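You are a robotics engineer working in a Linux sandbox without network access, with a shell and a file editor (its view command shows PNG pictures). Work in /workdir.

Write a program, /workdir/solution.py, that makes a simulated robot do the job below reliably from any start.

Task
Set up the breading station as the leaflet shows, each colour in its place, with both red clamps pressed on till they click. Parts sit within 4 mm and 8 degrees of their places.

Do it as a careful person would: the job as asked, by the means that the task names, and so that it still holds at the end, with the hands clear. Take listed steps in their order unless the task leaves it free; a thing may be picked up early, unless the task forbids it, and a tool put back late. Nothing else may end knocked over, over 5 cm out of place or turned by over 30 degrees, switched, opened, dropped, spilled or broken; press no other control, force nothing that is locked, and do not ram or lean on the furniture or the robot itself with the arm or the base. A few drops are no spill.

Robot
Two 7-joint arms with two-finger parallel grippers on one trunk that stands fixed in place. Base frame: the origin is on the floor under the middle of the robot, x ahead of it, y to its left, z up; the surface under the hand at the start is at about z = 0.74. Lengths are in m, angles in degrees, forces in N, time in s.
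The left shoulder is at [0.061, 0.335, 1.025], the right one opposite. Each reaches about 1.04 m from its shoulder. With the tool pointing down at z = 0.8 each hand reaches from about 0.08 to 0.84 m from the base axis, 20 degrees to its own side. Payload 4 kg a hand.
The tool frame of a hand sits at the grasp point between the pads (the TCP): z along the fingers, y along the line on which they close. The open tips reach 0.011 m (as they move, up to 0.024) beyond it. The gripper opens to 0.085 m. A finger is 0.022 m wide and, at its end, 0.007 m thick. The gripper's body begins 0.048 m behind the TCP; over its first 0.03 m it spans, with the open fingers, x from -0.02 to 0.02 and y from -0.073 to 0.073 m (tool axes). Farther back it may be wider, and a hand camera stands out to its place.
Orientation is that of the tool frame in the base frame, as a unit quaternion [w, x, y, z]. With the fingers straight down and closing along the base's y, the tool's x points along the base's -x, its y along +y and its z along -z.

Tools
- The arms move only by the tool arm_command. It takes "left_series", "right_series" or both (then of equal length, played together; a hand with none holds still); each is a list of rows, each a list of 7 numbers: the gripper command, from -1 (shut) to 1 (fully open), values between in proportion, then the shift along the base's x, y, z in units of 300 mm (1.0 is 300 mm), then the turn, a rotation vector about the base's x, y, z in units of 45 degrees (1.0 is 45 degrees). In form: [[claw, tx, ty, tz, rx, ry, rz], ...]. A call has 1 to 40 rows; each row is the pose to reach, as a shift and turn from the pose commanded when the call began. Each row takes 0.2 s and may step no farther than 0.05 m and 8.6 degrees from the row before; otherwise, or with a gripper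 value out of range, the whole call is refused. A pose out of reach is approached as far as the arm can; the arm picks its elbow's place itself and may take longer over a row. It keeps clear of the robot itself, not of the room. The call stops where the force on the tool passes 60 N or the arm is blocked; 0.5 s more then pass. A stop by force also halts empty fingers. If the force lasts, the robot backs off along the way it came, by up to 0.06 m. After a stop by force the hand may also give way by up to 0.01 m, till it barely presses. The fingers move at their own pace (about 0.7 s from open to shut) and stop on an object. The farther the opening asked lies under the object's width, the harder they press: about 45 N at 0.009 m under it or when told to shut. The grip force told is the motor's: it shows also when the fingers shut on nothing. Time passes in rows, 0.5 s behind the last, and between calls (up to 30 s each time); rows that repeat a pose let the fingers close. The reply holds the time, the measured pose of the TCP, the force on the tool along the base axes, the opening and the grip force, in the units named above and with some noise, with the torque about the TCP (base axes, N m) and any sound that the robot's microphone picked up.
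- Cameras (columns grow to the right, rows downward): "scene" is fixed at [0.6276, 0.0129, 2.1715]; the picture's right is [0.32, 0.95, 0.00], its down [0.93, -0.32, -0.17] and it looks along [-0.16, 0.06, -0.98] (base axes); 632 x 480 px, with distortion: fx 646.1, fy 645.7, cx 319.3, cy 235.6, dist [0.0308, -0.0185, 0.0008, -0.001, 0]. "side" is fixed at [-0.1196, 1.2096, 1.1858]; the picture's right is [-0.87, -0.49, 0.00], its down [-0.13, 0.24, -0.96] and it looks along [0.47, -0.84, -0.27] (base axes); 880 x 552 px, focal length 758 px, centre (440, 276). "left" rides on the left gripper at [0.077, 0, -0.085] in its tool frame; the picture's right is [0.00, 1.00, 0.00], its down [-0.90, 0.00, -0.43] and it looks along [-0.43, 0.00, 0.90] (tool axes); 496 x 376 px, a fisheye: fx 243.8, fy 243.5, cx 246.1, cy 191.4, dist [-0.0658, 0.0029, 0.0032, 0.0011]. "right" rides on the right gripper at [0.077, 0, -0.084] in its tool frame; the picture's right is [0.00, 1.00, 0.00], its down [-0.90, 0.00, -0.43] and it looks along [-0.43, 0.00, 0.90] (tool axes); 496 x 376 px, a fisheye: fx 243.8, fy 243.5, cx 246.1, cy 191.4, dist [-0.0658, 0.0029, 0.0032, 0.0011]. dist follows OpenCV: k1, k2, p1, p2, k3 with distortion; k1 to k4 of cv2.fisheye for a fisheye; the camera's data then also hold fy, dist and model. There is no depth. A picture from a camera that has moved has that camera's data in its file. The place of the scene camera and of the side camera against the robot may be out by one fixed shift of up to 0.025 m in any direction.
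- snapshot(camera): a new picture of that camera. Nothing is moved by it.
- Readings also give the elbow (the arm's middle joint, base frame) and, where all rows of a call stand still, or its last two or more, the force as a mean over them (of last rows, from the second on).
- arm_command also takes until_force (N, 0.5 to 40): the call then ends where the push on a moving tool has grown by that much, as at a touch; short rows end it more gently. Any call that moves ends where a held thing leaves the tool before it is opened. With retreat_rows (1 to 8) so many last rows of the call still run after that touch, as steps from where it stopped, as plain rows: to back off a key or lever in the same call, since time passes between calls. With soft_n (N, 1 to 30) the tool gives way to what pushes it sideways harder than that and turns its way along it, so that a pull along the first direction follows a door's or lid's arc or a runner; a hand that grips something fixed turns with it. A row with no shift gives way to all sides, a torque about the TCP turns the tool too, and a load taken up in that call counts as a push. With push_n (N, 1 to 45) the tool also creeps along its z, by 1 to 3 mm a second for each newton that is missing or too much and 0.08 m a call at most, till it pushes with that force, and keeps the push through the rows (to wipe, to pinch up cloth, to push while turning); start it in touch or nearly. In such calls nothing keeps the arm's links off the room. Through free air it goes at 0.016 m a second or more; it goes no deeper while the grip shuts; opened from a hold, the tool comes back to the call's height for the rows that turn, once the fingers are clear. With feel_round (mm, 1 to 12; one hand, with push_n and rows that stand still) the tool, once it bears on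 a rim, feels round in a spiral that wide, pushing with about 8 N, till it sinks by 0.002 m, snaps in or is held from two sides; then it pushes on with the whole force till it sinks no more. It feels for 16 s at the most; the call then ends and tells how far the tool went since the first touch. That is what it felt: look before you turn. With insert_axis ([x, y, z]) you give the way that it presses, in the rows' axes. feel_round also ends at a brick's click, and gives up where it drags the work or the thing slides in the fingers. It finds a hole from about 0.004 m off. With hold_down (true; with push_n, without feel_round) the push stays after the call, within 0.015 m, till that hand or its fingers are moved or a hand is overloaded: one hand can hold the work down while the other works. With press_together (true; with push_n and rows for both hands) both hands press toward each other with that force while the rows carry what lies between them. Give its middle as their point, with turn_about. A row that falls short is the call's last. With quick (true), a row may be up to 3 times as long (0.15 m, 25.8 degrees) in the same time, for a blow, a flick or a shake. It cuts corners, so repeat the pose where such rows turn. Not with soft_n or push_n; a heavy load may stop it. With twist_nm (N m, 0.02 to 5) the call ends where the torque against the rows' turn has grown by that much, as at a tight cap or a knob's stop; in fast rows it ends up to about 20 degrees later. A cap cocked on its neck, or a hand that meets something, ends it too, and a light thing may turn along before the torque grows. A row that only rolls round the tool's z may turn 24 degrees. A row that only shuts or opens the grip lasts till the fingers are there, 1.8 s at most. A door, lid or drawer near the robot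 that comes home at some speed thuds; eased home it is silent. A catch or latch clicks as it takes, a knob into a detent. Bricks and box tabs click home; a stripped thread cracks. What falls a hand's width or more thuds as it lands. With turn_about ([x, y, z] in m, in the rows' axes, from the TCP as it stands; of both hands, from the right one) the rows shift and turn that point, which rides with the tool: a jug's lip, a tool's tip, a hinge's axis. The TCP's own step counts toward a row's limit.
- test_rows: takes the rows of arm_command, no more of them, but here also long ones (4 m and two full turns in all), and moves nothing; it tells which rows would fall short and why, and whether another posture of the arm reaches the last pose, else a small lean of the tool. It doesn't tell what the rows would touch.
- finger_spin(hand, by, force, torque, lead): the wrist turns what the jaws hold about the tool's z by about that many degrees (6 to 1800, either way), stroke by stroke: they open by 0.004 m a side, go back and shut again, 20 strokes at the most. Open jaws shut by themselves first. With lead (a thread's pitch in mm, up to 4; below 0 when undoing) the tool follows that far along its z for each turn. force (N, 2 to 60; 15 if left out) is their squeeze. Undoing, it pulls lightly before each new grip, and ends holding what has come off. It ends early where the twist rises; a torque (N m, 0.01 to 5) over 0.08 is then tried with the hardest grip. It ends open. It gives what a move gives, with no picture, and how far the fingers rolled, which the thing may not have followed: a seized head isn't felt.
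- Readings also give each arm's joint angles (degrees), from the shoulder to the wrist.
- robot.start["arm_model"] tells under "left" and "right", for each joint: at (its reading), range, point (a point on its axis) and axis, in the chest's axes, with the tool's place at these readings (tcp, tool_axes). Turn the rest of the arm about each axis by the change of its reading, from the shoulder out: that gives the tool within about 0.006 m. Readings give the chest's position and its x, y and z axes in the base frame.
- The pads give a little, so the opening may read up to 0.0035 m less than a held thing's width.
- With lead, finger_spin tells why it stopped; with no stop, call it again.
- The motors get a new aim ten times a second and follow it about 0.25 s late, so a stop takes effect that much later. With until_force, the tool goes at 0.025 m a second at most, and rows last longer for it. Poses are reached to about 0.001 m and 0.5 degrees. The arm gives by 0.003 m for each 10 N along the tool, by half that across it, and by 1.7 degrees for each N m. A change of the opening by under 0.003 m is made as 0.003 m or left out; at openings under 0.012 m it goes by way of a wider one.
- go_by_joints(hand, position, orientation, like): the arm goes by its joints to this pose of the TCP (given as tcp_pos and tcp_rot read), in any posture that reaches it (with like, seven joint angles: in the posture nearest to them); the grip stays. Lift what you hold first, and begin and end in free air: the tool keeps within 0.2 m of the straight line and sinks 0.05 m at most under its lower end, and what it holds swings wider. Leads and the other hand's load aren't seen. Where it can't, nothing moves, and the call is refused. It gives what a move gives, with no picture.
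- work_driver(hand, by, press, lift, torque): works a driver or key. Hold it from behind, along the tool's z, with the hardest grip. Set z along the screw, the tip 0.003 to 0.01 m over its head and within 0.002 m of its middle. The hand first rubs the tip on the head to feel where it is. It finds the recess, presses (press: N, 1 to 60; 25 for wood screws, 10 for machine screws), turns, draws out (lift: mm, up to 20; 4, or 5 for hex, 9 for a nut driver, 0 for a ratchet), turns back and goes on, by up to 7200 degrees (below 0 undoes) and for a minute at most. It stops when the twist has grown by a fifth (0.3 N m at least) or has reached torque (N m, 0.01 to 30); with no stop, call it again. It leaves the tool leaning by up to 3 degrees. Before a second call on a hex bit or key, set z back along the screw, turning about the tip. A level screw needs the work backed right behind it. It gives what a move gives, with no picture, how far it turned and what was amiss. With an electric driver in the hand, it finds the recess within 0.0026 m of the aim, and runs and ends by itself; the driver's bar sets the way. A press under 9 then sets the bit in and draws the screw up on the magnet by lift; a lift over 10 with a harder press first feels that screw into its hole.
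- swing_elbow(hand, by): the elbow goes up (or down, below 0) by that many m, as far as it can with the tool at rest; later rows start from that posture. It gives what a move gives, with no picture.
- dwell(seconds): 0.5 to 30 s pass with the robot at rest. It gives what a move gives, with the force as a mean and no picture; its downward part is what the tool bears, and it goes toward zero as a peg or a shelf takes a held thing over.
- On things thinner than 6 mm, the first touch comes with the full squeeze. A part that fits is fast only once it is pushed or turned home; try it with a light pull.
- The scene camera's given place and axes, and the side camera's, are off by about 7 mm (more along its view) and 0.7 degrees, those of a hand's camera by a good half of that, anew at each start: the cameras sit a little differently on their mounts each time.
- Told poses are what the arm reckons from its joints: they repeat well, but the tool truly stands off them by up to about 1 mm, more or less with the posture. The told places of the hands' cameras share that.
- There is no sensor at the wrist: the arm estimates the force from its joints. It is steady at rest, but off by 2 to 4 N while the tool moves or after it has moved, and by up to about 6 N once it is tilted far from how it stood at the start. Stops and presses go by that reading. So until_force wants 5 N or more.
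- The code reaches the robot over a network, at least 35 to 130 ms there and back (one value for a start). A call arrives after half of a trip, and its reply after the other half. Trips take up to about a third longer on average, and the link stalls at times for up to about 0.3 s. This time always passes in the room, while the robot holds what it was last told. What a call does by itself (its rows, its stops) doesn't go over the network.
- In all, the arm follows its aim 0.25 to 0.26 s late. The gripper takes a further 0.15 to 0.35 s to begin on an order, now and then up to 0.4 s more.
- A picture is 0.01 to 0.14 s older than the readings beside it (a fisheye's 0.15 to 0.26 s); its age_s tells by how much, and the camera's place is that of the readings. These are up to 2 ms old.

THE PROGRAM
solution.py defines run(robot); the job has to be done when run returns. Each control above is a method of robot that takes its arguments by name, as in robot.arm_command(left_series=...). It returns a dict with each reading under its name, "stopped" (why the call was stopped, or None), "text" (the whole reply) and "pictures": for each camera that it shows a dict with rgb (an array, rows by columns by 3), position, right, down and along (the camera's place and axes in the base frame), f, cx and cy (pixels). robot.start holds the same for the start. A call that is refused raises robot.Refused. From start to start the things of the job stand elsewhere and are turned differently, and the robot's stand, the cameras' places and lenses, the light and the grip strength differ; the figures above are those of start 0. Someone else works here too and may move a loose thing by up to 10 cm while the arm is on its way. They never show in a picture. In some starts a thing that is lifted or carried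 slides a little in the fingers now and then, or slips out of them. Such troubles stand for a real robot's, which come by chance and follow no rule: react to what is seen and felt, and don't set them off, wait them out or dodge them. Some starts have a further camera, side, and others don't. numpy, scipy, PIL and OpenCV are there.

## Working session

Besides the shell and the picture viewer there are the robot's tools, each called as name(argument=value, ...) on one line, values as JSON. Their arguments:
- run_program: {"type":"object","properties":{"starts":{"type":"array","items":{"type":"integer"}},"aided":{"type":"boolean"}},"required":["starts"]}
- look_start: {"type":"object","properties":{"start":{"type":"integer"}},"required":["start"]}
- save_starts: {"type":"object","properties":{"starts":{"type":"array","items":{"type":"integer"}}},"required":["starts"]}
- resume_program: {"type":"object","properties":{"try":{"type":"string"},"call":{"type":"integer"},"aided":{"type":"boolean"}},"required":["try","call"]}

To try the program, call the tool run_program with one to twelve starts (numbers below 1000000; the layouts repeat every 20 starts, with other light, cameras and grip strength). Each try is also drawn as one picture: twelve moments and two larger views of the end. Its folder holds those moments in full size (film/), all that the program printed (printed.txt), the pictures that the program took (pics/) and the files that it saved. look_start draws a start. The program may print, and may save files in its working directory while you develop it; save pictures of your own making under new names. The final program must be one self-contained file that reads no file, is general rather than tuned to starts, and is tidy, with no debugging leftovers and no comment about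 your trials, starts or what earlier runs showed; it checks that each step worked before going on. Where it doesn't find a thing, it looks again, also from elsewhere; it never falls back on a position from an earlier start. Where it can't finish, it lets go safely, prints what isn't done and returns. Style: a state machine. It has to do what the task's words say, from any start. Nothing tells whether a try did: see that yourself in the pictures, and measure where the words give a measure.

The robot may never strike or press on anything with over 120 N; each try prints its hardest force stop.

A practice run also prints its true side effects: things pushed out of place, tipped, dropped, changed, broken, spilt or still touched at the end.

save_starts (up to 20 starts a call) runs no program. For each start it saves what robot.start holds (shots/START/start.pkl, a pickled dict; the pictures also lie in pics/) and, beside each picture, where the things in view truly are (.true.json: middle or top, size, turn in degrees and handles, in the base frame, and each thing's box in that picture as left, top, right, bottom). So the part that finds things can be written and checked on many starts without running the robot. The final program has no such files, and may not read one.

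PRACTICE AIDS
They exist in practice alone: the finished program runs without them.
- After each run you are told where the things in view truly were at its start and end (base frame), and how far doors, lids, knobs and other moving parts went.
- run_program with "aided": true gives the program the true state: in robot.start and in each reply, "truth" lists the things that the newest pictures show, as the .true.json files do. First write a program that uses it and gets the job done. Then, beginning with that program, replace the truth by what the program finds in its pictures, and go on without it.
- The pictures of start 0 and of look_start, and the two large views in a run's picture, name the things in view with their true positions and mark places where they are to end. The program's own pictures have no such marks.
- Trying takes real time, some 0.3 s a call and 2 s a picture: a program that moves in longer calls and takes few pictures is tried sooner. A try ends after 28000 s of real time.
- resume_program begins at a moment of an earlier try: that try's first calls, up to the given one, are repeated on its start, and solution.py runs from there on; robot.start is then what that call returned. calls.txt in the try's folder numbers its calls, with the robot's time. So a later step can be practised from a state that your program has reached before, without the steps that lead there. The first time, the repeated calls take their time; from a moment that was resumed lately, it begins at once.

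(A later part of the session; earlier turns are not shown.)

run_program(starts=[302,304,305,306,313,314,317,301])

```text
start 302: the program ran to its end; ended at 590 s after 411 calls; force stops 0; side effects: none; picture: runs/010_start302/film.png
truly, at the start (base frame, m): breading station base middle [0.489, 0.001, 0.776], turned -92.0 degrees; white breading pan middle [0.529, 0.409, 0.764], turned -9.0 degrees; sifting grid middle [0.634, -0.279, 0.767], turned 0.0 degrees; white flour sign middle [0.605, -0.393, 0.785], turned -90.0 degrees; blue breading pan middle [0.417, 0.428, 0.764], turned -9.0 degrees; sifting grid middle [0.52, -0.279, 0.767], turned 0.0 degrees; blue buttermilk sign middle [0.66, -0.393, 0.785], turned -90.0 degrees; yellow breading pan middle [0.642, 0.391, 0.764], turned -9.0 degrees; sifting grid middle [0.4, -0.291, 0.768], turned 117.0 degrees; yellow crumbs sign middle [0.55, -0.393, 0.785], turned -90.0 degrees; blue-topped salt shaker middle [0.398, 0.313, 0.787], turned -99.0 degrees; black-topped pepper shaker middle [0.623, 0.276, 0.787], turned -99.0 degrees; purple-topped garlic shaker middle [0.553, 0.284, 0.787], turned -7.0 degrees; green measuring teaspoon middle [0.489, -0.42, 0.801], turned -90.0 degrees; orange measuring tablespoon middle [0.495, -0.367, 0.807], turned -90.0 degrees; red rim clamp middle [0.435, -0.393, 0.753], turned -90.0 degrees
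truly, at the end (base frame, m): breading station base middle [0.489, 0.001, 0.776], turned -92.0 degrees; white breading pan middle [0.486, 0.427, 0.764], turned 80.0 degrees; sifting grid middle [0.634, -0.279, 0.767], turned 0.0 degrees; white flour sign middle [0.605, -0.393, 0.785], turned -90.0 degrees; blue breading pan middle [0.452, 0.002, 0.78], turned 88.0 degrees; sifting grid middle [0.52, -0.279, 0.767], turned 0.0 degrees; blue buttermilk sign middle [0.66, -0.393, 0.785], turned -90.0 degrees; yellow breading pan middle [0.448, -0.122, 0.78], turned 89.0 degrees; sifting grid middle [0.4, -0.291, 0.768], turned 117.0 degrees; yellow crumbs sign middle [0.55, -0.393, 0.785], turned -90.0 degrees; blue-topped salt shaker middle [0.398, 0.313, 0.787], turned -99.0 degrees; black-topped pepper shaker middle [0.623, 0.276, 0.787], turned -99.0 degrees; purple-topped garlic shaker middle [0.553, 0.284, 0.787], turned -7.0 degrees; green measuring teaspoon middle [0.489, -0.42, 0.801], turned -90.0 degrees; orange measuring tablespoon middle [0.495, -0.367, 0.807], turned -90.0 degrees; red rim clamp middle [0.435, -0.393, 0.753], turned -90.0 degrees
white pan: not between the fingers
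white pan: set down to be taken anew
white pan: the fingers did not get round it
white pan: set down to be taken anew
white pan: it is not in the fingers
white pan: set down to be taken anew
white pan: set down to be taken anew
white pan: it is not in the fingers
white pan: it is not in the fingers
white pan: set down to be taken anew
white pan: set down to be taken anew
white pan: set down to be taken anew
white pan: set down to be taken anew
white pan: set down to be taken anew
Not done: white pan, grid, grid, grid, clamp, clamp, white sign, blue sign, yellow sign, blue shaker, black shaker, purple shaker, green spoon, orange spoon

start 304: the program ran to its end; ended at 1080 s after 596 calls; force stops 0; side effects: none; picture: runs/010_start304/film.png
truly, at the start (base frame, m): breading station base middle [0.435, 0.0, 0.776], turned -90.0 degrees; white breading pan middle [0.407, 0.381, 0.764], turned -3.0 degrees; sifting grid middle [0.527, -0.277, 0.767], turned 2.0 degrees; white flour sign middle [0.502, -0.392, 0.785], turned -88.0 degrees; blue breading pan middle [0.294, 0.387, 0.764], turned -3.0 degrees; sifting grid middle [0.413, -0.281, 0.767], turned 2.0 degrees; blue buttermilk sign middle [0.557, -0.389, 0.785], turned -88.0 degrees; yellow breading pan middle [0.528, 0.385, 0.764], turned 179.0 degrees; sifting grid middle [0.293, -0.271, 0.768], turned 105.0 degrees; yellow crumbs sign middle [0.447, -0.394, 0.785], turned -88.0 degrees; blue-topped salt shaker middle [0.288, 0.271, 0.787], turned -93.0 degrees; black-topped pepper shaker middle [0.516, 0.26, 0.787], turned -93.0 degrees; purple-topped garlic shaker middle [0.402, 0.265, 0.787], turned -93.0 degrees; green measuring teaspoon middle [0.387, -0.423, 0.801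], turned -88.0 degrees; orange measuring tablespoon middle [0.391, -0.37, 0.807], turned -88.0 degrees; red rim clamp middle [0.333, -0.399, 0.753], turned -88.0 degrees
truly, at the end (base frame, m): breading station base middle [0.435, 0.0, 0.776], turned -90.0 degrees; white breading pan middle [0.397, 0.124, 0.78], turned 90.0 degrees; sifting grid middle [0.397, 0.125, 0.787], turned 90.0 degrees; white flour sign middle [0.482, 0.124, 0.801], turned -89.0 degrees; blue breading pan middle [0.398, 0.001, 0.78], turned 90.0 degrees; sifting grid middle [0.397, 0.0, 0.787], turned 90.0 degrees; blue buttermilk sign middle [0.482, 0.001, 0.801], turned -90.0 degrees; yellow breading pan middle [0.398, -0.124, 0.78], turned 90.0 degrees; sifting grid middle [0.397, -0.124, 0.787], turned 90.0 degrees; yellow crumbs sign middle [0.482, -0.124, 0.801], turned -90.0 degrees; blue-topped salt shaker middle [0.521, 0.15, 0.803], turned -94.0 degrees; black-topped pepper shaker middle [0.52, 0.075, 0.803], turned -84.0 degrees; purple-topped garlic shaker middle [0.521, 0.0, 0.803], turned -93.0 degrees; green measuring teaspoon middle [0.525, -0.085, 0.817], turned -90.0 degrees; orange measuring tablespoon middle [0.529, -0.155, 0.823], turned -90.0 degrees; red rim clamp middle [0.397, -0.062, 0.81], turned 90.0 degrees
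green spoon: set down to be taken anew
green spoon: it has moved
green spoon: set down to be taken anew
The breading station is set up.

start 305: the program ran to its end; ended at 988 s after 611 calls; force stops 0; side effects: none; picture: runs/010_start305/film.png
truly, at the start (base frame, m): breading station base middle [0.482, 0.003, 0.776], turned 91.0 degrees; white breading pan middle [0.417, 0.393, 0.764], turned -3.0 degrees; sifting grid middle [0.534, -0.279, 0.767], turned 0.0 degrees; white flour sign middle [0.505, -0.393, 0.785], turned -90.0 degrees; blue breading pan middle [0.303, 0.398, 0.764], turned -3.0 degrees; sifting grid middle [0.42, -0.279, 0.767], turned 0.0 degrees; blue buttermilk sign middle [0.56, -0.393, 0.785], turned -90.0 degrees; yellow breading pan middle [0.531, 0.387, 0.764], turned -3.0 degrees; sifting grid middle [0.305, -0.3, 0.767], turned -89.0 degrees; yellow crumbs sign middle [0.45, -0.393, 0.785], turned -90.0 degrees; blue-topped salt shaker middle [0.297, 0.282, 0.787], turned -93.0 degrees; black-topped pepper shaker middle [0.525, 0.271, 0.787], turned -93.0 degrees; purple-topped garlic shaker middle [0.411, 0.277, 0.787], turned -93.0 degrees; green measuring teaspoon middle [0.389, -0.42, 0.801], turned -90.0 degrees; orange measuring tablespoon middle [0.395, -0.367, 0.807], turned -90.0 degrees; red rim clamp middle [0.334, -0.37, 0.753], turned -12.0 degrees
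truly, at the end (base frame, m): breading station base middle [0.482, 0.003, 0.776], turned 91.0 degrees; white breading pan middle [0.521, -0.12, 0.78], turned -88.0 degrees; sifting grid middle [0.518, 0.004, 0.787], turned 92.0 degrees; white flour sign middle [0.436, -0.121, 0.801], turned -89.0 degrees; blue breading pan middle [0.52, 0.004, 0.78], turned -89.0 degrees; sifting grid middle [0.522, -0.12, 0.787], turned 91.0 degrees; blue buttermilk sign middle [0.435, 0.001, 0.801], turned -89.0 degrees; yellow breading pan middle [0.517, 0.128, 0.78], turned -89.0 degrees; sifting grid middle [0.516, 0.128, 0.787], turned 92.0 degrees; yellow crumbs sign middle [0.432, 0.126, 0.801], turned -89.0 degrees; blue-topped salt shaker middle [0.399, -0.15, 0.803], turned -89.0 degrees; black-topped pepper shaker middle [0.396, -0.073, 0.803], turned -92.0 degrees; purple-topped garlic shaker middle [0.396, 0.001, 0.803], turned -85.0 degrees; green measuring teaspoon middle [0.39, 0.086, 0.817], turned 91.0 degrees; orange measuring tablespoon middle [0.385, 0.155, 0.823], turned 91.0 degrees; red rim clamp middle [0.518, 0.066, 0.81], turned -88.0 degrees
black shaker: not where it was
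orange spoon: not properly in its place
orange spoon: it did not go in
orange spoon: it did not go in
orange spoon: it did not go in
orange spoon: it did not go in
orange spoon: set down to be taken anew
The breading station is set up.

start 306: the program ran to its end; ended at 796 s after 519 calls; force stops 0; side effects: none; picture: runs/010_start306/film.png
truly, at the start (base frame, m): breading station base middle [0.463, -0.053, 0.776], turned -90.0 degrees; white breading pan middle [0.464, 0.331, 0.764], turned 2.0 degrees; sifting grid middle [0.584, -0.329, 0.767], turned 0.0 degrees; white flour sign middle [0.555, -0.443, 0.785], turned -90.0 degrees; blue breading pan middle [0.35, 0.327, 0.764], turned 2.0 degrees; sifting grid middle [0.47, -0.329, 0.767], turned 0.0 degrees; blue buttermilk sign middle [0.61, -0.443, 0.785], turned -90.0 degrees; yellow breading pan middle [0.577, 0.335, 0.764], turned 2.0 degrees; sifting grid middle [0.356, -0.329, 0.767], turned 0.0 degrees; yellow crumbs sign middle [0.5, -0.443, 0.785], turned -90.0 degrees; blue-topped salt shaker middle [0.354, 0.211, 0.787], turned -88.0 degrees; black-topped pepper shaker middle [0.582, 0.219, 0.787], turned -88.0 degrees; purple-topped garlic shaker middle [0.476, 0.233, 0.787], turned -2.0 degrees; green measuring teaspoon middle [0.439, -0.47, 0.801], turned -90.0 degrees; orange measuring tablespoon middle [0.445, -0.417, 0.807], turned -90.0 degrees; red rim clamp middle [0.385, -0.443, 0.753], turned -90.0 degrees
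truly, at the end (base frame, m): breading station base middle [0.463, -0.053, 0.776], turned -90.0 degrees; white breading pan middle [0.426, 0.07, 0.78], turned 90.0 degrees; sifting grid middle [0.426, 0.071, 0.787], turned 90.0 degrees; white flour sign middle [0.511, 0.071, 0.801], turned -90.0 degrees; blue breading pan middle [0.426, -0.053, 0.78], turned 90.0 degrees; sifting grid middle [0.426, -0.053, 0.787], turned 90.0 degrees; blue buttermilk sign middle [0.512, -0.053, 0.801], turned -90.0 degrees; yellow breading pan middle [0.425, -0.177, 0.78], turned 90.0 degrees; sifting grid middle [0.425, -0.178, 0.787], turned 90.0 degrees; yellow crumbs sign middle [0.508, -0.178, 0.801], turned -90.0 degrees; blue-topped salt shaker middle [0.55, 0.097, 0.803], turned -89.0 degrees; black-topped pepper shaker middle [0.549, 0.021, 0.803], turned -85.0 degrees; purple-topped garlic shaker middle [0.55, -0.054, 0.803], turned 2.0 degrees; green measuring teaspoon middle [0.553, -0.138, 0.817], turned -90.0 degrees; orange measuring tablespoon middle [0.556, -0.209, 0.823], turned -91.0 degrees; red rim clamp middle [0.425, -0.115, 0.81], turned 90.0 degrees
yellow sign: not properly in its place
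The breading station is set up.

start 313: the program ran to its end; ended at 2719 s after 907 calls; force stops 1, the hardest at 95 N; side effects: dredge spoon0 is still touched; picture: runs/010_start313/film.png
truly, at the start (base frame, m): breading station base middle [0.439, 0.148, 0.776], turned -87.0 degrees; white breading pan middle [0.404, 0.519, 0.764], turned -1.0 degrees; sifting grid middle [0.534, -0.129, 0.767], turned 0.0 degrees; white flour sign middle [0.505, -0.243, 0.785], turned -90.0 degrees; blue breading pan middle [0.29, 0.52, 0.764], turned -1.0 degrees; sifting grid middle [0.419, -0.128, 0.767], turned 0.0 degrees; blue buttermilk sign middle [0.56, -0.243, 0.785], turned -90.0 degrees; yellow breading pan middle [0.518, 0.517, 0.764], turned -1.0 degrees; sifting grid middle [0.306, -0.129, 0.767], turned 0.0 degrees; yellow crumbs sign middle [0.45, -0.243, 0.785], turned -90.0 degrees; blue-topped salt shaker middle [0.288, 0.404, 0.787], turned -91.0 degrees; black-topped pepper shaker middle [0.486, 0.42, 0.787], turned -4.0 degrees; purple-topped garlic shaker middle [0.402, 0.403, 0.787], turned -91.0 degrees; green measuring teaspoon middle [0.389, -0.27, 0.801], turned -90.0 degrees; orange measuring tablespoon middle [0.454, -0.171, 0.763], turned 143.0 degrees; red rim clamp middle [0.335, -0.243, 0.753], turned -90.0 degrees
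truly, at the end (base frame, m): breading station base middle [0.419, 0.151, 0.776], turned -93.0 degrees; white breading pan middle [0.389, 0.277, 0.78], turned 87.0 degrees; sifting grid middle [0.389, 0.277, 0.787], turned 87.0 degrees; white flour sign middle [0.471, 0.272, 0.801], turned -93.0 degrees; blue breading pan middle [0.383, 0.154, 0.78], turned -93.0 degrees; sifting grid middle [0.379, 0.029, 0.787], turned 88.0 degrees; blue buttermilk sign middle [0.464, 0.15, 0.801], turned -93.0 degrees; yellow breading pan middle [0.376, 0.03, 0.78], turned -93.0 degrees; sifting grid middle [0.384, 0.153, 0.787], turned 88.0 degrees; yellow crumbs sign middle [0.458, 0.026, 0.801], turned -93.0 degrees; blue-topped salt shaker middle [0.514, 0.297, 0.803], turned -94.0 degrees; black-topped pepper shaker middle [0.51, 0.222, 0.803], turned 6.0 degrees; purple-topped garlic shaker middle [0.507, 0.147, 0.803], turned -104.0 degrees; green measuring teaspoon middle [0.504, 0.059, 0.817], turned -85.0 degrees; orange measuring tablespoon middle [0.449, -0.109, 0.756], turned -8.0 degrees; red rim clamp middle [0.378, 0.091, 0.81], turned -94.0 degrees
blue pan: not between the fingers
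clamp: it did not go in
yellow sign: it has moved
orange spoon: not where it was
orange spoon: no way to take it
orange spoon: no way to take it
orange spoon: no way to take it
orange spoon: it has moved
orange spoon: the base is not where it was
The base was not found.
orange spoon: nowhere to put it
orange spoon: the hand did not get there
orange spoon: the hand did not get there
orange spoon: the hand did not get there
orange spoon: the hand did not get there
orange spoon: the hand did not get there
orange spoon: the hand did not get there
orange spoon: the hand did not get there
orange spoon: the hand did not get there
Not done: orange spoon

start 314: the program ran to its end; ended at 913 s after 570 calls; force stops 0; side effects: none; picture: runs/010_start314/film.png
truly, at the start (base frame, m): breading station base middle [0.591, -0.052, 0.776], turned -90.0 degrees; white breading pan middle [0.57, 0.32, 0.764], turned 0.0 degrees; sifting grid middle [0.684, -0.329, 0.767], turned 0.0 degrees; white flour sign middle [0.655, -0.443, 0.785], turned -90.0 degrees; blue breading pan middle [0.456, 0.32, 0.764], turned 0.0 degrees; sifting grid middle [0.57, -0.329, 0.767], turned 0.0 degrees; blue buttermilk sign middle [0.71, -0.443, 0.785], turned -90.0 degrees; yellow breading pan middle [0.684, 0.32, 0.764], turned 0.0 degrees; sifting grid middle [0.423, -0.341, 0.768], turned 125.0 degrees; yellow crumbs sign middle [0.6, -0.443, 0.785], turned -90.0 degrees; blue-topped salt shaker middle [0.456, 0.204, 0.787], turned -90.0 degrees; black-topped pepper shaker middle [0.626, 0.214, 0.787], turned 11.0 degrees; purple-topped garlic shaker middle [0.538, 0.211, 0.787], turned -89.0 degrees; green measuring teaspoon middle [0.539, -0.47, 0.801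], turned -90.0 degrees; orange measuring tablespoon middle [0.545, -0.416, 0.807], turned -90.0 degrees; red rim clamp middle [0.485, -0.443, 0.753], turned -90.0 degrees
truly, at the end (base frame, m): breading station base middle [0.591, -0.052, 0.776], turned -91.0 degrees; white breading pan middle [0.555, 0.074, 0.78], turned 89.0 degrees; sifting grid middle [0.554, -0.051, 0.787], turned 89.0 degrees; white flour sign middle [0.641, 0.072, 0.801], turned -91.0 degrees; blue breading pan middle [0.554, -0.051, 0.78], turned 90.0 degrees; sifting grid middle [0.555, 0.073, 0.787], turned 90.0 degrees; blue buttermilk sign middle [0.639, -0.052, 0.801], turned 90.0 degrees; yellow breading pan middle [0.553, -0.175, 0.78], turned 89.0 degrees; sifting grid middle [0.553, -0.175, 0.787], turned 89.0 degrees; yellow crumbs sign middle [0.635, -0.175, 0.801], turned -91.0 degrees; blue-topped salt shaker middle [0.679, 0.096, 0.803], turned -94.0 degrees; black-topped pepper shaker middle [0.678, 0.022, 0.803], turned 13.0 degrees; purple-topped garlic shaker middle [0.678, -0.053, 0.803], turned -178.0 degrees; green measuring teaspoon middle [0.681, -0.138, 0.817], turned -90.0 degrees; orange measuring tablespoon middle [0.684, -0.207, 0.823], turned -91.0 degrees; red rim clamp middle [0.554, 0.011, 0.81], turned -90.0 degrees
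white pan: it did not go in
clamp: it did not go in
blue shaker: not properly in its place
purple shaker: it did not go in
purple shaker: it did not go in
The breading station is set up.

start 317: the program ran to its end; ended at 1190 s after 721 calls; force stops 0; side effects: none; picture: runs/010_start317/film.png
truly, at the start (base frame, m): breading station base middle [0.547, 0.147, 0.776], turned -91.0 degrees; white breading pan middle [0.57, 0.527, 0.764], turned -1.0 degrees; sifting grid middle [0.684, -0.129, 0.767], turned 0.0 degrees; white flour sign middle [0.655, -0.243, 0.785], turned -90.0 degrees; blue breading pan middle [0.456, 0.528, 0.764], turned -1.0 degrees; sifting grid middle [0.57, -0.129, 0.767], turned 0.0 degrees; blue buttermilk sign middle [0.71, -0.243, 0.785], turned -90.0 degrees; yellow breading pan middle [0.684, 0.525, 0.764], turned -1.0 degrees; sifting grid middle [0.456, -0.129, 0.767], turned 0.0 degrees; yellow crumbs sign middle [0.6, -0.243, 0.785], turned -90.0 degrees; blue-topped salt shaker middle [0.455, 0.412, 0.787], turned -91.0 degrees; black-topped pepper shaker middle [0.683, 0.409, 0.787], turned -91.0 degrees; purple-topped garlic shaker middle [0.542, 0.421, 0.787], turned 37.0 degrees; green measuring teaspoon middle [0.539, -0.27, 0.801], turned -90.0 degrees; orange measuring tablespoon middle [0.598, -0.149, 0.763], turned 138.0 degrees; red rim clamp middle [0.48, -0.22, 0.753], turned 22.0 degrees
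truly, at the end (base frame, m): breading station base middle [0.547, 0.147, 0.776], turned -91.0 degrees; white breading pan middle [0.511, 0.272, 0.78], turned -91.0 degrees; sifting grid middle [0.51, 0.148, 0.787], turned 89.0 degrees; white flour sign middle [0.596, 0.27, 0.801], turned -91.0 degrees; blue breading pan middle [0.51, 0.147, 0.78], turned 89.0 degrees; sifting grid middle [0.508, 0.024, 0.787], turned 89.0 degrees; blue buttermilk sign middle [0.595, 0.147, 0.801], turned -91.0 degrees; yellow breading pan middle [0.507, 0.024, 0.78], turned 89.0 degrees; sifting grid middle [0.511, 0.271, 0.787], turned 90.0 degrees; yellow crumbs sign middle [0.593, 0.022, 0.801], turned -91.0 degrees; blue-topped salt shaker middle [0.636, 0.295, 0.803], turned -86.0 degrees; black-topped pepper shaker middle [0.635, 0.22, 0.803], turned -87.0 degrees; purple-topped garlic shaker middle [0.633, 0.145, 0.803], turned 30.0 degrees; green measuring teaspoon middle [0.539, -0.27, 0.801], turned -88.0 degrees; orange measuring tablespoon middle [0.639, -0.009, 0.823], turned -91.0 degrees; red rim clamp middle [0.51, 0.21, 0.81], turned 89.0 degrees
orange spoon: set down to be taken anew
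clamp: it did not go in
blue sign: it did not go in
blue sign: it did not go in
orange spoon: not where it was
green spoon: the base is not where it was
The base was not found.
green spoon: nowhere to put it
green spoon: set down to be taken anew
green spoon: the base is not where it was
The base was not found.
green spoon: nowhere to put it
green spoon: set down to be taken anew
green spoon: the base is not where it was
The base was not found.
green spoon: nowhere to put it
green spoon: set down to be taken anew
green spoon: the base is not where it was
The base was not found.
green spoon: nowhere to put it
green spoon: set down to be taken anew
green spoon: the base is not where it was
The base was not found.
green spoon: nowhere to put it
green spoon: set down to be taken anew
Not done: green spoon

start 301: the program ran to its end; ended at 787 s after 509 calls; force stops 0; side effects: none; picture: runs/010_start301/film.png
truly, at the start (base frame, m): breading station base middle [0.461, 0.047, 0.776], turned -87.0 degrees; white breading pan middle [0.47, 0.435, 0.764], turned -5.0 degrees; sifting grid middle [0.584, -0.229, 0.767], turned 0.0 degrees; white flour sign middle [0.555, -0.343, 0.785], turned -90.0 degrees; blue breading pan middle [0.356, 0.444, 0.764], turned -5.0 degrees; sifting grid middle [0.47, -0.229, 0.767], turned 0.0 degrees; blue buttermilk sign middle [0.61, -0.343, 0.785], turned -90.0 degrees; yellow breading pan middle [0.583, 0.426, 0.764], turned -5.0 degrees; sifting grid middle [0.326, -0.236, 0.768], turned 85.0 degrees; yellow crumbs sign middle [0.5, -0.343, 0.785], turned -90.0 degrees; blue-topped salt shaker middle [0.347, 0.329, 0.787], turned -95.0 degrees; black-topped pepper shaker middle [0.574, 0.311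, 0.787], turned -95.0 degrees; purple-topped garlic shaker middle [0.428, 0.338, 0.787], turned 68.0 degrees; green measuring teaspoon middle [0.439, -0.37, 0.801], turned -90.0 degrees; orange measuring tablespoon middle [0.445, -0.316, 0.807], turned -90.0 degrees; red rim clamp middle [0.369, -0.328, 0.753], turned 87.0 degrees
truly, at the end (base frame, m): breading station base middle [0.461, 0.047, 0.776], turned -87.0 degrees; white breading pan middle [0.418, 0.169, 0.78], turned 93.0 degrees; sifting grid middle [0.424, 0.045, 0.787], turned 93.0 degrees; white flour sign middle [0.501, 0.174, 0.801], turned -87.0 degrees; blue breading pan middle [0.424, 0.045, 0.78], turned 93.0 degrees; sifting grid middle [0.417, 0.169, 0.787], turned 93.0 degrees; blue buttermilk sign middle [0.509, 0.05, 0.801], turned -87.0 degrees; yellow breading pan middle [0.431, -0.08, 0.78], turned -87.0 degrees; sifting grid middle [0.431, -0.078, 0.787], turned 93.0 degrees; yellow crumbs sign middle [0.513, -0.074, 0.801], turned -87.0 degrees; blue-topped salt shaker middle [0.54, 0.202, 0.803], turned -97.0 degrees; black-topped pepper shaker middle [0.544, 0.127, 0.803], turned -92.0 degrees; purple-topped garlic shaker middle [0.547, 0.052, 0.803], turned 71.0 degrees; green measuring teaspoon middle [0.556, -0.033, 0.817], turned -87.0 degrees; orange measuring tablespoon middle [0.563, -0.103, 0.823], turned -87.0 degrees; red rim clamp middle [0.427, -0.016, 0.81], turned 93.0 degrees
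clamp: it did not go in
clamp: it did not go in
The breading station is set up.
```

```bash
cd /workdir; cat > dev/lg.sh <<'P'
#!/bin/bash
# lg.sh run pattern before after [nth]
f=$(ls -d /workdir/runs/$1*)/log.txt; n=$(grep -n -- "$2" $f | sed -n "${5:-1}p" | cut -d: -f1); s=$((n-$3)); [ $s -lt 1 ] && s=1
sed -n "${s},$((n+$4))p" $f | sed -e "s/{'until_force': 8}/uf/; s/every row is in reach/ok/; s/ rows / /; s/STOPPED the push on the tool/STOP/" | cut -c1-${W:-200}
P
chmod +x dev/lg.sh; dev/lg.sh 010_start302 "not between" 22 62
```

```text
   seat yellow pan True 0.7 mm 0.5 deg
== choose yellow pan real 371
   plan white pan [529.5 410.1 744.2] h170.7 l0.6 left cost 3.12 grasp [-0.0 -61.4 41.5] h-0 l5 goal tray [567.9 362.9 744.2] h125.6 l0.2 detour 3.0
== approach white pan real 371
   117 test_rows ok
   118 t223 l 24  -> [0.5323, 0.4182, 0.8901] F[-0.7, -1.0, 1.1] w20.8 j[-20, 34, -10, 90, 1, 58, 20]  
   119 view 47
      fit kept [529.4 410.4 744.3] h170.8 l0.4 sup 0.98 n 103 col 0.71 merit 0.98 sh [-0.1  0.3  0.3] tn [-0.   0.4  0.1] tries 1
   track white pan True newest 0.99 n 103
   120 t225 l 7  -> [0.5405, 0.4771, 0.8557] F[0.2, 0.1, -1.3] w20.8 j[-26, 40, -10, 87, 3, 56, 26]  
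   121 view 48
      fit kept [529.5 410.2 744.4] h170.7 l0.2 sup 0.96 n 218 col 0.72 merit 0.96 sh [ 0.  -0.3  0.4] tn [ 0.2  0.2 -0.1] tries 1
   track white pan True newest 0.94 n 115
== grasp white pan real 382
   122 t226 l 2  -> [0.5405, 0.4735, 0.8256] F[-2.2, 1.0, 1.5] w20.8 j[-26, 42, -10, 90, 3, 51, 25]  
   123 t229 l 10 uf -> [0.5397, 0.4707, 0.7861] F[0.2, -0.3, 4.0] w20.8 j[-25, 45, -10, 92, 3, 46, 25]  
   124 view 49
      fit kept [529.5 410.2 744.4] h170.7 l0.2 sup 0.67 n 319 col 0.74 merit 0.67 sh [-0.  -0.   0.4] tn [0.2 0.2 0. ] tries 8
   track white pan False newest 0.04 n 101
   125 t230 l 2  -> [0.5395, 0.4707, 0.786] F[0.1, -0.4, 4.1] w20.8 j[-25, 45, -10, 92, 3, 46, 25]  
   126 t231 l 3  -> [0.5399, 0.4727, 0.8064] F[0.6, 1.1, -0.5] w20.8 j[-25, 44, -10, 91, 3, 48, 25]  
   127 t232 l 4  -> [0.5405, 0.4767, 0.8561] F[1.7, -1.4, -1.1] w20.8 j[-26, 39, -10, 88, 2, 56, 26]  
## white pan: not between the fingers
== search white pan real 395
   128 t237 l 18  -> [0.4591, 0.3552, 0.9372] F[0.4, 0.5, 0.6] w20.8 j[-40, 27, -39, 102, 5, 59, 98]  
   129 view 50
   130 t240 l 14  -> [0.4647, 0.4578, 0.9374] F[-0.5, -2.5, 0.8] w20.8 j[-38, 18, -18, 109, -4, 45, 46]  
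   131 view 51
   132 t244 l 14  -> [0.6027, 0.4643, 0.9374] F[-2.2, 0.0, -0.5] w20.8 j[-5, 33, 8, 83, 4, 55, -44]  
   133 view 52
   134 t246 l 11  -> [0.5977, 0.3654, 0.9373] F[0.2, 1.9, -0.6] w20.8 j[15, 39, 22, 74, -2, 71, -99]  
   135 view 53
   found white pan [577.9 376.8 743.9] h171.0 l0.2 sup 0.95 n 382 col 0.81 merit 0.95
   identify missing: [] trays ['[521.2 -328.6 739.9] h0.0 l0.0', '[523.1 370.3 739.9] h170.6 l0.1'] block [486.4 -391.5 744.0] h90.1 l0.0
   seat white pan False 278.6 mm 97.3 deg
== choose white pan real 416
   plan white pan [577.9 376.8 743.9] h171.0 l0.2 left cost 3.12 grasp [-48.9 0.0 41.5] h90 l5 goal tray [478.7 377.7 743.9] h-144.4 l0.1 detour 3.0
== approach white pan real 417
   136 test_rows ok
   137 t250 l 7  -> [0.5742, 0.3778, 0.8906] F[-0.4, 1.4, -0.5] w20.8 j[2, 40, 12, 80, -7, 66, -70]  
   138 view 54
      fit kept [578.5 377.5 744.2] h171.0 l0.2 sup 0.96 n 100 col 0.71 merit 0.96 sh [0.5 0.6 0.2] tn [ 0.2 -0.   0. ] tries 1
   track white pan True newest 0.96 n 100
   139 t252 l 7  -> [0.6326, 0.3684, 0.8552] F[-1.7, 1.1, 2.2] w20.8 j[2, 49, 12, 67, -8, 70, -72]  
   140 view 55
      fit kept [578.4 377.7 744.7] h171.1 l0.6 sup 0.95 n 210 col 0.69 merit 0.95 sh [-0.2  0.1  0.7] tn [ 0.4 -0.5  0.1] tries 1
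   track white pan True newest 0.94 n 110
== grasp white pan real 425
   141 t253 l 2  -> [0.6296, 0.3692, 0.8271] F[-0.9, -0.4, 1.2] w20.8 j[2, 50, 12, 71, -8, 64, -72]  
   142 t256 l 11 uf -> [0.6262, 0.3695, 0.7859] F[-0.7, 1.0, 3.3] w20.8 j[2, 53, 11, 73, -9, 59, -71]  
   143 view 56
      fit kept [578.2 377.5 744.4] h170.9 l0.4 sup 0.85 n 311 col 0.71 merit 0.85 sh [ 0.  -0.2  0.4] tn [ 0.4  0.2 -0.1] tries 8
   track white pan True newest 0.80 n 101
   144 t258 l 2  -> [0.6265, 0.3696, 0.7864] F[0.6, 0.0, 3.4] w2.7 j[3, 53, 12, 72, -9, 60, -72]  
   145 t260 l 8  -> [0.6266, 0.3695, 0.8162] F[0.6, -1.2, -2.3] w2.7 j[3, 51, 12, 72, -8, 63, -72]  
   146 view 57
      fit kept [579.1 376.6 773.5] h171.2 l0.6 sup 0.90 n 82 col 0.78 merit 0.90 sh [-0.3  0.5  0.1] tn [-0.6 -0.4 -0.3] tries 1
== carry white pan real 442
   147 t264 l 15  -> [0.5174, 0.407, 0.8256] F[-0.6, 0.2, -0.7] w2.7 j[2, 40, 20, 96, -18, 53, -100]  
   148 view 58
      fit kept [478.6 378.7 783.3] h-144.5 l0.1 sup 0.83 n 83 col 0.79 merit 0.83 sh [-0.5  0.8  0. ] tn [-0.5 -0.2 -0.1] tries 5
   149 t265 l 1  -> [0.5178, 0.4061, 0.8064] F[-0.9, -1.3, -1.1] w2.7 j[1, 42, 20, 96, -19, 51, -99]  
   150 t266 l 5 uf -> [0.5176, 0.4053, 0.792] F[-1.0, 0.7, 2.4] w2.7 j[2, 43, 19, 97, -20, 49, -98]  
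   151 view 59
      fit kept [478.6 377.1 749.7] h-144.6 l0.1 sup 0.89 n 81 col 0.81 merit 0.89 sh [-0.3  0.7  0.1] tn [-0.7 -0.3 -0. ] tries 1
== insert white pan real 456
   152 t267 l 2 uf -> [0.5169, 0.4062, 0.7889] F[0.1, -0.7, 0.4] w2.7 j[2, 43, 19, 97, -20, 48, -98]  
   153 t269 l 4 uf -> [0.5186, 0.4065, 0.7859] F[-1.3, 0.8, 2.8] w2.7 j[1, 44, 19, 96, -20, 48, -98]  
== release white pan real 460
   154 t271 l 2  -> [0.5182, 0.4064, 0.7859] F[-0.9, -1.1, 0.8] w20.8 j[1, 44, 19, 97, -20, 48, -98]  
   155 t272 l 3  -> [0.5194, 0.407, 0.8054] F[-1.0, -1.6, -1.5] w20.8 j[2, 42, 20, 96, -19, 51, -99]  
   156 t273 l 4  -> [0.524, 0.4093, 0.855] F[1.3, -1.2, 0.1] w20.8 j[3, 38, 22, 92, -17, 58, -100]  
## white pan: set down to be taken anew
== choose white pan real 468
   plan white pan [479.4 378.3 743.7] h-144.6 l0.1 left cost 3.11 grasp [-0.0 61.4 41.5] h0 l5 goal tray [442.4 434.3 743.8] h-99.4 l0.1 detour 3.0
== approach white pan real 468
   157 test_rows ok
   158 t277 l 16  -> [0.4843, 0.3718, 0.8905] F[-0.6, 0.6, 0.2] w20.8 j[-1, 28, 2, 101, 4, 54, -35]  
   159 view 60
      fit kept [479.6 378.1 744.1] h-144.4 l0.4 sup 1.00 n 105 col 0.71 merit 1.00 sh [ 0.3 -0.1  0.1] tn [-0.1  0.4  0.3] tries 1
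   track white pan True newest 1.00 n 105
   160 t280 l 7  -> [0.5195, 0.3242, 0.854] F[-0.9, 1.0, -0.4] w20.8 j[4, 35, 2, 96, 3, 52, -40]  
   161 view 61
      fit kept [479.4 378.0 744.3] h-144.4 l0.2 sup 0.92 n 219 col 0.73 merit 0.92 sh [-0.3 -0.1  0.3] tn [-0.2  0.1 -0. ] tries 1
   track white pan True newest 0.91 n 114
```

```bash
cd /workdir; grep -E "found|identify|calibrate" runs/010_start302/log.txt | head -30 | cut -c1-170; grep -E "^##|plan |found white pan" runs/010_start302/log.txt | cut -c1-190 | sed -n 3,50p
```

```text
   calibrate True [488.8 1.9 740.4] h-91.7 l0.1 sup 0.93 n 3382 col 0.52 merit 0.87 [-2.06  1.99  7.15] [ 2.5  6.6 -0.9]
   found white pan [529.5 410.1 744.2] h170.7 l0.6 sup 0.93 n 441 col 0.84 merit 0.93
   found blue pan [417.2 429.1 745.1] h170.6 l0.4 sup 0.81 n 458 col 0.99 merit 0.81
   found yellow pan [642.0 391.4 744.8] h170.5 l0.3 sup 0.89 n 356 col 0.88 merit 0.89
   found blue shaker [398.5 314.2 744.2] h5.2 l0.2 sup 0.81 n 286 col 0.99 merit 0.81
   found black shaker [623.2 277.5 744.9] h1.2 l0.2 sup 0.93 n 220 col 0.67 merit 0.93
   identify missing: ['grid', 'grid', 'grid', 'clamp', 'clamp', 'white sign', 'blue sign', 'yellow sign', 'purple shaker', 'green spoon', 'orange spoon'] trays [] block N
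   calibrate True [488.9 2.6 739.3] h-91.6 l0.2 sup 0.95 n 3067 col 0.94 merit 0.95 [-3.47 -0.84 -3.86] [-7.2  2.7  2.5]
   found grid [401.1 -289.6 744.1] h116.6 l1.0 sup 0.99 n 977 col 0.98 merit 0.99
   found grid [635.4 -277.5 743.2] h0.1 l0.3 sup 0.99 n 866 col 0.98 merit 0.99
   found grid [521.3 -277.5 743.3] h0.0 l0.2 sup 0.97 n 1108 col 0.87 merit 0.97
   found clamp [378.7 -391.7 743.3] h89.8 l1.8 sup 1.00 n 168 col 0.99 merit 1.00
   found clamp [436.6 -391.5 743.1] h90.2 l1.4 sup 0.96 n 168 col 0.93 merit 0.96
   found white sign [606.1 -390.8 743.8] h90.0 l0.6 sup 0.92 n 146 col 0.70 merit 0.92
   found blue sign [661.7 -391.8 743.3] h90.2 l0.5 sup 0.92 n 136 col 0.79 merit 0.92
   found yellow sign [551.3 -392.5 743.4] h90.1 l0.4 sup 0.96 n 183 col 0.83 merit 0.96
   found green spoon [486.5 -418.6 743.8] h-91.2 l0.3 sup 0.84 n 239 col 0.97 merit 0.84
   found orange spoon [485.9 -364.9 743.4] h-89.9 l3.3 sup 0.87 n 213 col 0.94 merit 0.87
   identify missing: ['purple shaker'] trays ['[521.2 -328.6 739.9] h0.0 l0.0'] block [486.4 -391.5 744.0] h90.1 l0.0
   found purple shaker [553.8 284.6 744.7] h-1.0 l0.1 sup 0.87 n 286 col 0.38 merit 0.70
   found purple shaker [553.8 284.6 744.7] h-1.0 l0.1 sup 0.87 n 286 col 0.38 merit 0.70
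   identify missing: [] trays ['[521.2 -328.6 739.9] h0.0 l0.0', '[523.5 370.3 740.1] h170.6 l0.2'] block [486.4 -391.5 744.0] h90.1 l0.0
   found purple shaker [465.9 164.9 735.1] h104.5 l72.7 sup 0.99 n 41 col 0.50 merit 0.90
   found white pan [577.9 376.8 743.9] h171.0 l0.2 sup 0.95 n 382 col 0.81 merit 0.95
   identify missing: [] trays ['[521.2 -328.6 739.9] h0.0 l0.0', '[523.1 370.3 739.9] h170.6 l0.1'] block [486.4 -391.5 744.0] h90.1 l0.0
   found white pan [505.5 425.2 743.9] h80.7 l0.5 sup 0.96 n 303 col 0.78 merit 0.96
   identify missing: [] trays ['[521.2 -328.6 739.9] h0.0 l0.0', '[523.1 370.6 739.9] h170.6 l0.2'] block [486.4 -391.5 744.0] h90.1 l0.0
   found white pan [575.1 396.7 743.7] h75.2 l0.1 sup 0.99 n 328 col 0.81 merit 0.99
   identify missing: [] trays ['[521.2 -328.6 739.9] h0.0 l0.0', '[523.4 371.2 739.8] h170.6 l0.3'] block [486.4 -391.5 744.0] h90.1 l0.0
   found white pan [576.6 396.3 744.1] h75.8 l0.1 sup 0.91 n 417 col 0.76 merit 0.91
   plan yellow pan [642.0 391.4 744.8] h170.5 l0.3 left cost 0.72 grasp [-0.0 -61.4 41.5] h-0 l5 goal base [449.2 -121.4 759.5] h-91.7 l0.2 detour 0.0
   plan white pan [529.5 410.1 744.2] h170.7 l0.6 left cost 3.12 grasp [-0.0 -61.4 41.5] h-0 l5 goal tray [567.9 362.9 744.2] h125.6 l0.2 detour 3.0
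## white pan: not between the fingers
   found white pan [577.9 376.8 743.9] h171.0 l0.2 sup 0.95 n 382 col 0.81 merit 0.95
   plan white pan [577.9 376.8 743.9] h171.0 l0.2 left cost 3.12 grasp [-48.9 0.0 41.5] h90 l5 goal tray [478.7 377.7 743.9] h-144.4 l0.1 detour 3.0
## white pan: set down to be taken anew
   plan white pan [479.4 378.3 743.7] h-144.6 l0.1 left cost 3.11 grasp [-0.0 61.4 41.5] h0 l5 goal tray [442.4 434.3 743.8] h-99.4 l0.1 detour 3.0
## white pan: the fingers did not get round it
   plan white pan [479.2 378.0 744.4] h-144.5 l0.2 left cost 3.11 grasp [-48.9 0.0 41.5] h-90 l5 goal tray [442.4 434.3 743.8] h-99.4 l0.1 detour 3.0
## white pan: set down to be taken anew
   plan white pan [443.3 434.8 744.3] h-99.3 l0.2 left cost 3.04 grasp [-0.0 61.4 41.5] h0 l5 goal tray [531.2 419.7 743.9] h-99.4 l0.1 detour 3.0
## white pan: it is not in the fingers
   found white pan [505.5 425.2 743.9] h80.7 l0.5 sup 0.96 n 303 col 0.78 merit 0.96
   plan white pan [505.5 425.2 743.9] h80.7 l0.5 left cost 3.03 grasp [-0.0 -61.4 41.5] h180 l5 goal tray [575.7 412.5 743.9] h80.6 l0.2 detour 3.0
## white pan: set down to be taken anew
   plan white pan [576.0 412.8 744.4] h80.6 l0.1 left cost 3.04 grasp [48.9 -0.0 41.5] h90 l5 goal tray [523.1 370.6 743.9] h80.6 l0.2 detour 3.0
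## white pan: set down to be taken anew
   plan white pan [523.5 370.4 744.3] h80.6 l0.4 left cost 3.04 grasp [48.9 -0.0 41.5] h90 l5 goal tray [620.1 405.2 744.0] h80.6 l0.2 detour 3.0
## white pan: it is not in the fingers
   found white pan [575.1 396.7 743.7] h75.2 l0.1 sup 0.99 n 328 col 0.81 merit 0.99
   plan white pan [575.1 396.7 743.7] h75.2 l0.1 left cost 3.03 grasp [-0.0 -61.4 41.5] h180 l5 goal tray [487.2 427.9 743.5] h80.6 l0.3 detour 3.0
## white pan: it is not in the fingers
   found white pan [576.6 396.3 744.1] h75.8 l0.1 sup 0.91 n 417 col 0.76 merit 0.91
   plan white pan [576.6 396.3 744.1] h75.8 l0.1 left cost 3.03 grasp [-0.0 -61.4 41.5] h180 l5 goal tray [486.7 427.4 744.0] h80.6 l0.2 detour 3.0
## white pan: set down to be taken anew
   plan white pan [486.2 426.9 743.9] h80.5 l0.1 left cost 3.04 grasp [-0.0 -61.4 41.5] h180 l5 goal tray [575.5 412.7 744.3] h80.6 l0.2 detour 3.0
## white pan: set down to be taken anew
   plan white pan [575.0 413.0 744.1] h80.8 l0.1 left cost 3.04 grasp [-0.0 -61.4 41.5] h180 l5 goal tray [486.7 427.4 744.0] h80.6 l0.2 detour 3.0
## white pan: set down to be taken anew
   plan white pan [487.1 427.4 743.7] h80.4 l0.2 left cost 3.04 grasp [-0.0 -61.4 41.5] h180 l5 goal tray [575.5 412.7 744.3] h80.6 l0.2 detour 3.0
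## white pan: set down to be taken anew
   plan white pan [575.7 412.6 744.4] h80.6 l0.1 left cost 3.03 grasp [-0.0 -61.4 41.5] h180 l5 goal tray [486.7 427.4 744.0] h80.6 l0.2 detour 3.0
## white pan: set down to be taken anew
## Not done: white pan, grid, grid, grid, clamp, clamp, white sign, blue sign, yellow sign, blue shaker, black shaker, purple shaker, green spoon, orange spoon
```

```bash
cd /workdir; grep -E "^##|plan .*spoon|found orange" runs/010_start313/log.txt | cut -c1-190 | head -30; W=230 dev/lg.sh 010_start313 "the base is not where" 42 6
```

```text
   found orange spoon [411.0 -219.0 759.8] h-159.8 l91.0 sup 0.86 n 294 col 0.44 merit 0.74
   found orange spoon [411.0 -219.0 759.9] h-160.4 l91.1 sup 0.86 n 292 col 0.44 merit 0.74
   found orange spoon [411.0 -219.0 759.9] h-160.4 l91.1 sup 0.86 n 292 col 0.44 merit 0.74
   found orange spoon [411.2 -219.3 758.3] h-162.2 l89.1 sup 0.90 n 294 col 0.42 merit 0.75
   found orange spoon [411.2 -219.3 758.3] h-162.2 l89.1 sup 0.90 n 294 col 0.42 merit 0.75
   found orange spoon [441.8 -286.1 748.7] h99.5 l65.7 sup 0.82 n 50 col 0.54 merit 0.78
## blue pan: not between the fingers
## clamp: it did not go in
## yellow sign: it has moved
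   plan green spoon [385.5 -269.1 743.5] h-90.6 l1.0 right cost 0.40 grasp [0.0 6.8 114.1] h180 l0 goal base [529.9 67.7 760.2] h-86.6 l0.1 detour 0.0
   plan orange spoon [441.8 -286.1 748.7] h99.5 l65.7 left cost 1.99 grasp [-4.8 9.8 112.7] h0 l40 goal base [534.0 -2.0 760.2] h-86.6 l0.1 detour 0.0
## orange spoon: not where it was
   found orange spoon [477.7 -261.8 770.9] h-145.4 l98.9 sup 0.87 n 200 col 0.31 merit 0.63
   found orange spoon [477.7 -261.8 770.9] h-145.4 l98.9 sup 0.87 n 200 col 0.31 merit 0.63
   found orange spoon [477.7 -261.8 770.9] h-145.4 l98.9 sup 0.87 n 200 col 0.31 merit 0.63
   found orange spoon [438.1 -285.6 759.3] h-172.7 l92.5 sup 0.64 n 151 col 0.89 merit 0.64
   found orange spoon [438.1 -285.6 759.3] h-172.7 l92.5 sup 0.64 n 151 col 0.89 merit 0.64
   found orange spoon [438.1 -285.6 759.3] h-172.7 l92.5 sup 0.64 n 151 col 0.89 merit 0.64
   found orange spoon [437.1 -289.0 761.0] h176.5 l92.9 sup 0.78 n 120 col 0.90 merit 0.78
## orange spoon: no way to take it
   found orange spoon [477.1 -262.0 772.2] h148.9 l99.0 sup 0.81 n 244 col 0.31 merit 0.58
   found orange spoon [477.0 -262.1 771.8] h147.2 l98.8 sup 0.81 n 246 col 0.32 merit 0.59
   found orange spoon [477.0 -262.1 771.8] h147.2 l98.8 sup 0.81 n 246 col 0.32 merit 0.59
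   found orange spoon [476.4 -261.9 773.7] h-148.3 l100.2 sup 0.74 n 236 col 0.39 merit 0.59
   found orange spoon [476.4 -261.9 773.7] h-148.3 l100.2 sup 0.74 n 236 col 0.39 merit 0.59
   found orange spoon [471.9 -164.8 731.7] h-10.4 l85.3 sup 0.67 n 110 col 0.59 merit 0.67
   found orange spoon [473.5 -261.9 750.3] h173.7 l87.5 sup 0.73 n 156 col 0.81 merit 0.73
   found orange spoon [473.5 -261.9 750.3] h173.7 l87.5 sup 0.73 n 156 col 0.81 merit 0.73
## orange spoon: no way to take it
   found orange spoon [477.2 -262.2 768.7] h151.3 l98.1 sup 0.84 n 222 col 0.45 merit 0.73
   851 test_rows right hand would fall short: row 4, 5, 6, 7 (row 4: joint 6, 7 at its end (1 is at the shoulder); short by 0.002 m and 26.0 degrees; another posture of the arm reaches the last pose)
== choose orange spoon real 4783
   plan orange spoon [486.6 -262.2 768.4] h175.7 l95.5 right cost 9.13 grasp [-5.8 21.6 77.9] h105 l60 goal base [534.0 -2.0 760.2] h-176.6 l0.1 detour 2.5
== approach orange spoon real 4785
   852 test_rows ok
   853 t2622 r 15  -> [0.4278, -0.1457, 0.876] F[0.1, 1.1, -0.7] w30.1 j[39, 44, -7, 86, 27, 81, 38]  
   854 view 325
      fit FREED (kept 0.41) [478.6 -265.3 763.4] h174.4 l90.2 sup 0.76 n 68 col 0.52 merit 0.71 sh [-2.8 -3.3  0.9] tn [ 5.2  3.2 -4.6] tries 14
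   track orange spoon True newest 0.76 n 68
   855 t2624 r 7  -> [0.4937, -0.1518, 0.8454] F[-0.5, 0.5, -0.3] w30.1 j[31, 52, -7, 73, 24, 83, 47]  
   856 view 326
      fit kept [477.1 -262.0 766.4] h176.9 l90.7 sup 0.71 n 135 col 0.57 merit 0.70 sh [-0.5  3.4  2.5] tn [-0.4  3.1 -0.6] tries 14
   track orange spoon True newest 0.76 n 68
## orange spoon: it has moved
== choose orange spoon real 4800
   plan orange spoon [477.1 -262.0 766.4] h176.9 l90.7 right cost 7.03 grasp [0.0 22.3 77.9] h90 l60 goal base [534.0 -2.0 760.2] h-161.6 l0.1 detour 2.5
== approach orange spoon real 4803
   857 test_rows ok
   858 t2630 r 6  -> [0.4159, -0.1472, 0.8756] F[1.0, 1.1, -0.8] w30.1 j[40, 38, -6, 95, 27, 71, 28]  
   859 view 327
      fit kept [477.3 -261.7 765.2] h179.2 l90.0 sup 0.69 n 67 col 0.53 merit 0.65 sh [-0.   0.2 -0.4] tn [0.7 1.8 0.5] tries 14
   track orange spoon True newest 0.68 n 67
   860 t2632 r 7  -> [0.4776, -0.149, 0.8485] F[-0.1, 0.9, -0.4] w30.1 j[36, 45, -6, 86, 28, 72, 35]  
   861 view 328
      fit kept [477.5 -262.3 765.0] h-176.9 l90.3 sup 0.77 n 134 col 0.52 merit 0.72 sh [ 0.4 -0.5 -0.5] tn [-0.3  3.7  0.2] tries 14
   track orange spoon True newest 0.78 n 67
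== grasp orange spoon real 4817
   862 t2634 r 3  -> [0.4817, -0.1638, 0.8206] F[-0.1, 1.0, 0.6] w30.1 j[33, 49, -6, 85, 27, 71, 38]  
   863 t2636 r 10 uf -> [0.4795, -0.1846, 0.7877] F[-0.3, 1.4, -0.9] w30.1 j[32, 51, -5, 89, 29, 65, 37]  
   864 view 329
      fit kept [477.7 -262.6 765.0] h-174.7 l90.4 sup 0.72 n 197 col 0.55 merit 0.69 sh [ 0.3 -0.3 -0.2] tn [-0.1  2.1  0.1] tries 14
   track orange spoon True newest 0.73 n 62
   865 t2638 r 3 uf -> [0.4799, -0.1838, 0.7867] F[0.5, 1.5, 0.3] w30.1 j[31, 52, -6, 86, 28, 68, 40]  
   866 t2640 r 2  -> [0.4799, -0.1838, 0.7865] F[0.4, 1.5, 0.2] w12.8 j[31, 52, -6, 86, 28, 68, 40]  
   867 t2642 r 8  -> [0.4794, -0.1843, 0.8162] F[0.2, 1.8, -1.6] w12.8 j[30, 49, -6, 86, 28, 71, 41]  
   868 view 330
      fit kept [477.2 -263.3 795.2] h-174.4 l90.5 sup 0.42 n 45 col 0.62 merit 0.42 sh [-0.2 -0.3 -0.3] tn [ 0.  -0.2 -0.2] tries 13
== carry orange spoon real 4835
   869 t2647 r 18  -> [0.5407, -0.0229, 0.9029] F[1.3, 2.3, -0.3] w12.8 j[-20, 66, -53, 78, -14, 58, 105]  
   870 view 331
      fit FREED (kept 0.53) [533.6 -2.4 820.7] h-164.8 l2.0 sup 0.72 n 47 col 0.74 merit 0.72 sh [ 2.1 -0.8  3.3] tn [-0.2 -1.9  3.3] tries 13
   holder base False [438.4 148.7 740.0] h-86.8 l0.1 sup 0.54 n 79 col 0.12 merit 0.24
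## orange spoon: the base is not where it was
== find_base orange spoon real 4846
   871 t2654 r 25  -> [0.4445, 0.1033, 0.9845] F[-0.1, 0.9, -1.4] w12.8 j[53, 45, -12, 55, -153, -89, 66]  
   872 t2655 r 5  -> [0.4326, 0.1198, 0.9923] F[0.7, 1.8, -1.0] w12.8 j[53, 49, -11, 44, -160, -97, 51]  
   873 view 332
   find base False [603.9 148.5 742.3] h93.3 l0.3 sup 0.30 n 177 col 0.58 merit 0.30
   874 t2660 r 16  -> [0.4502, 0.1512, 0.9917] F[0.6, 2.1, -1.2] w12.8 j[38, 40, -35, 67, -146, -70, 128]  
```

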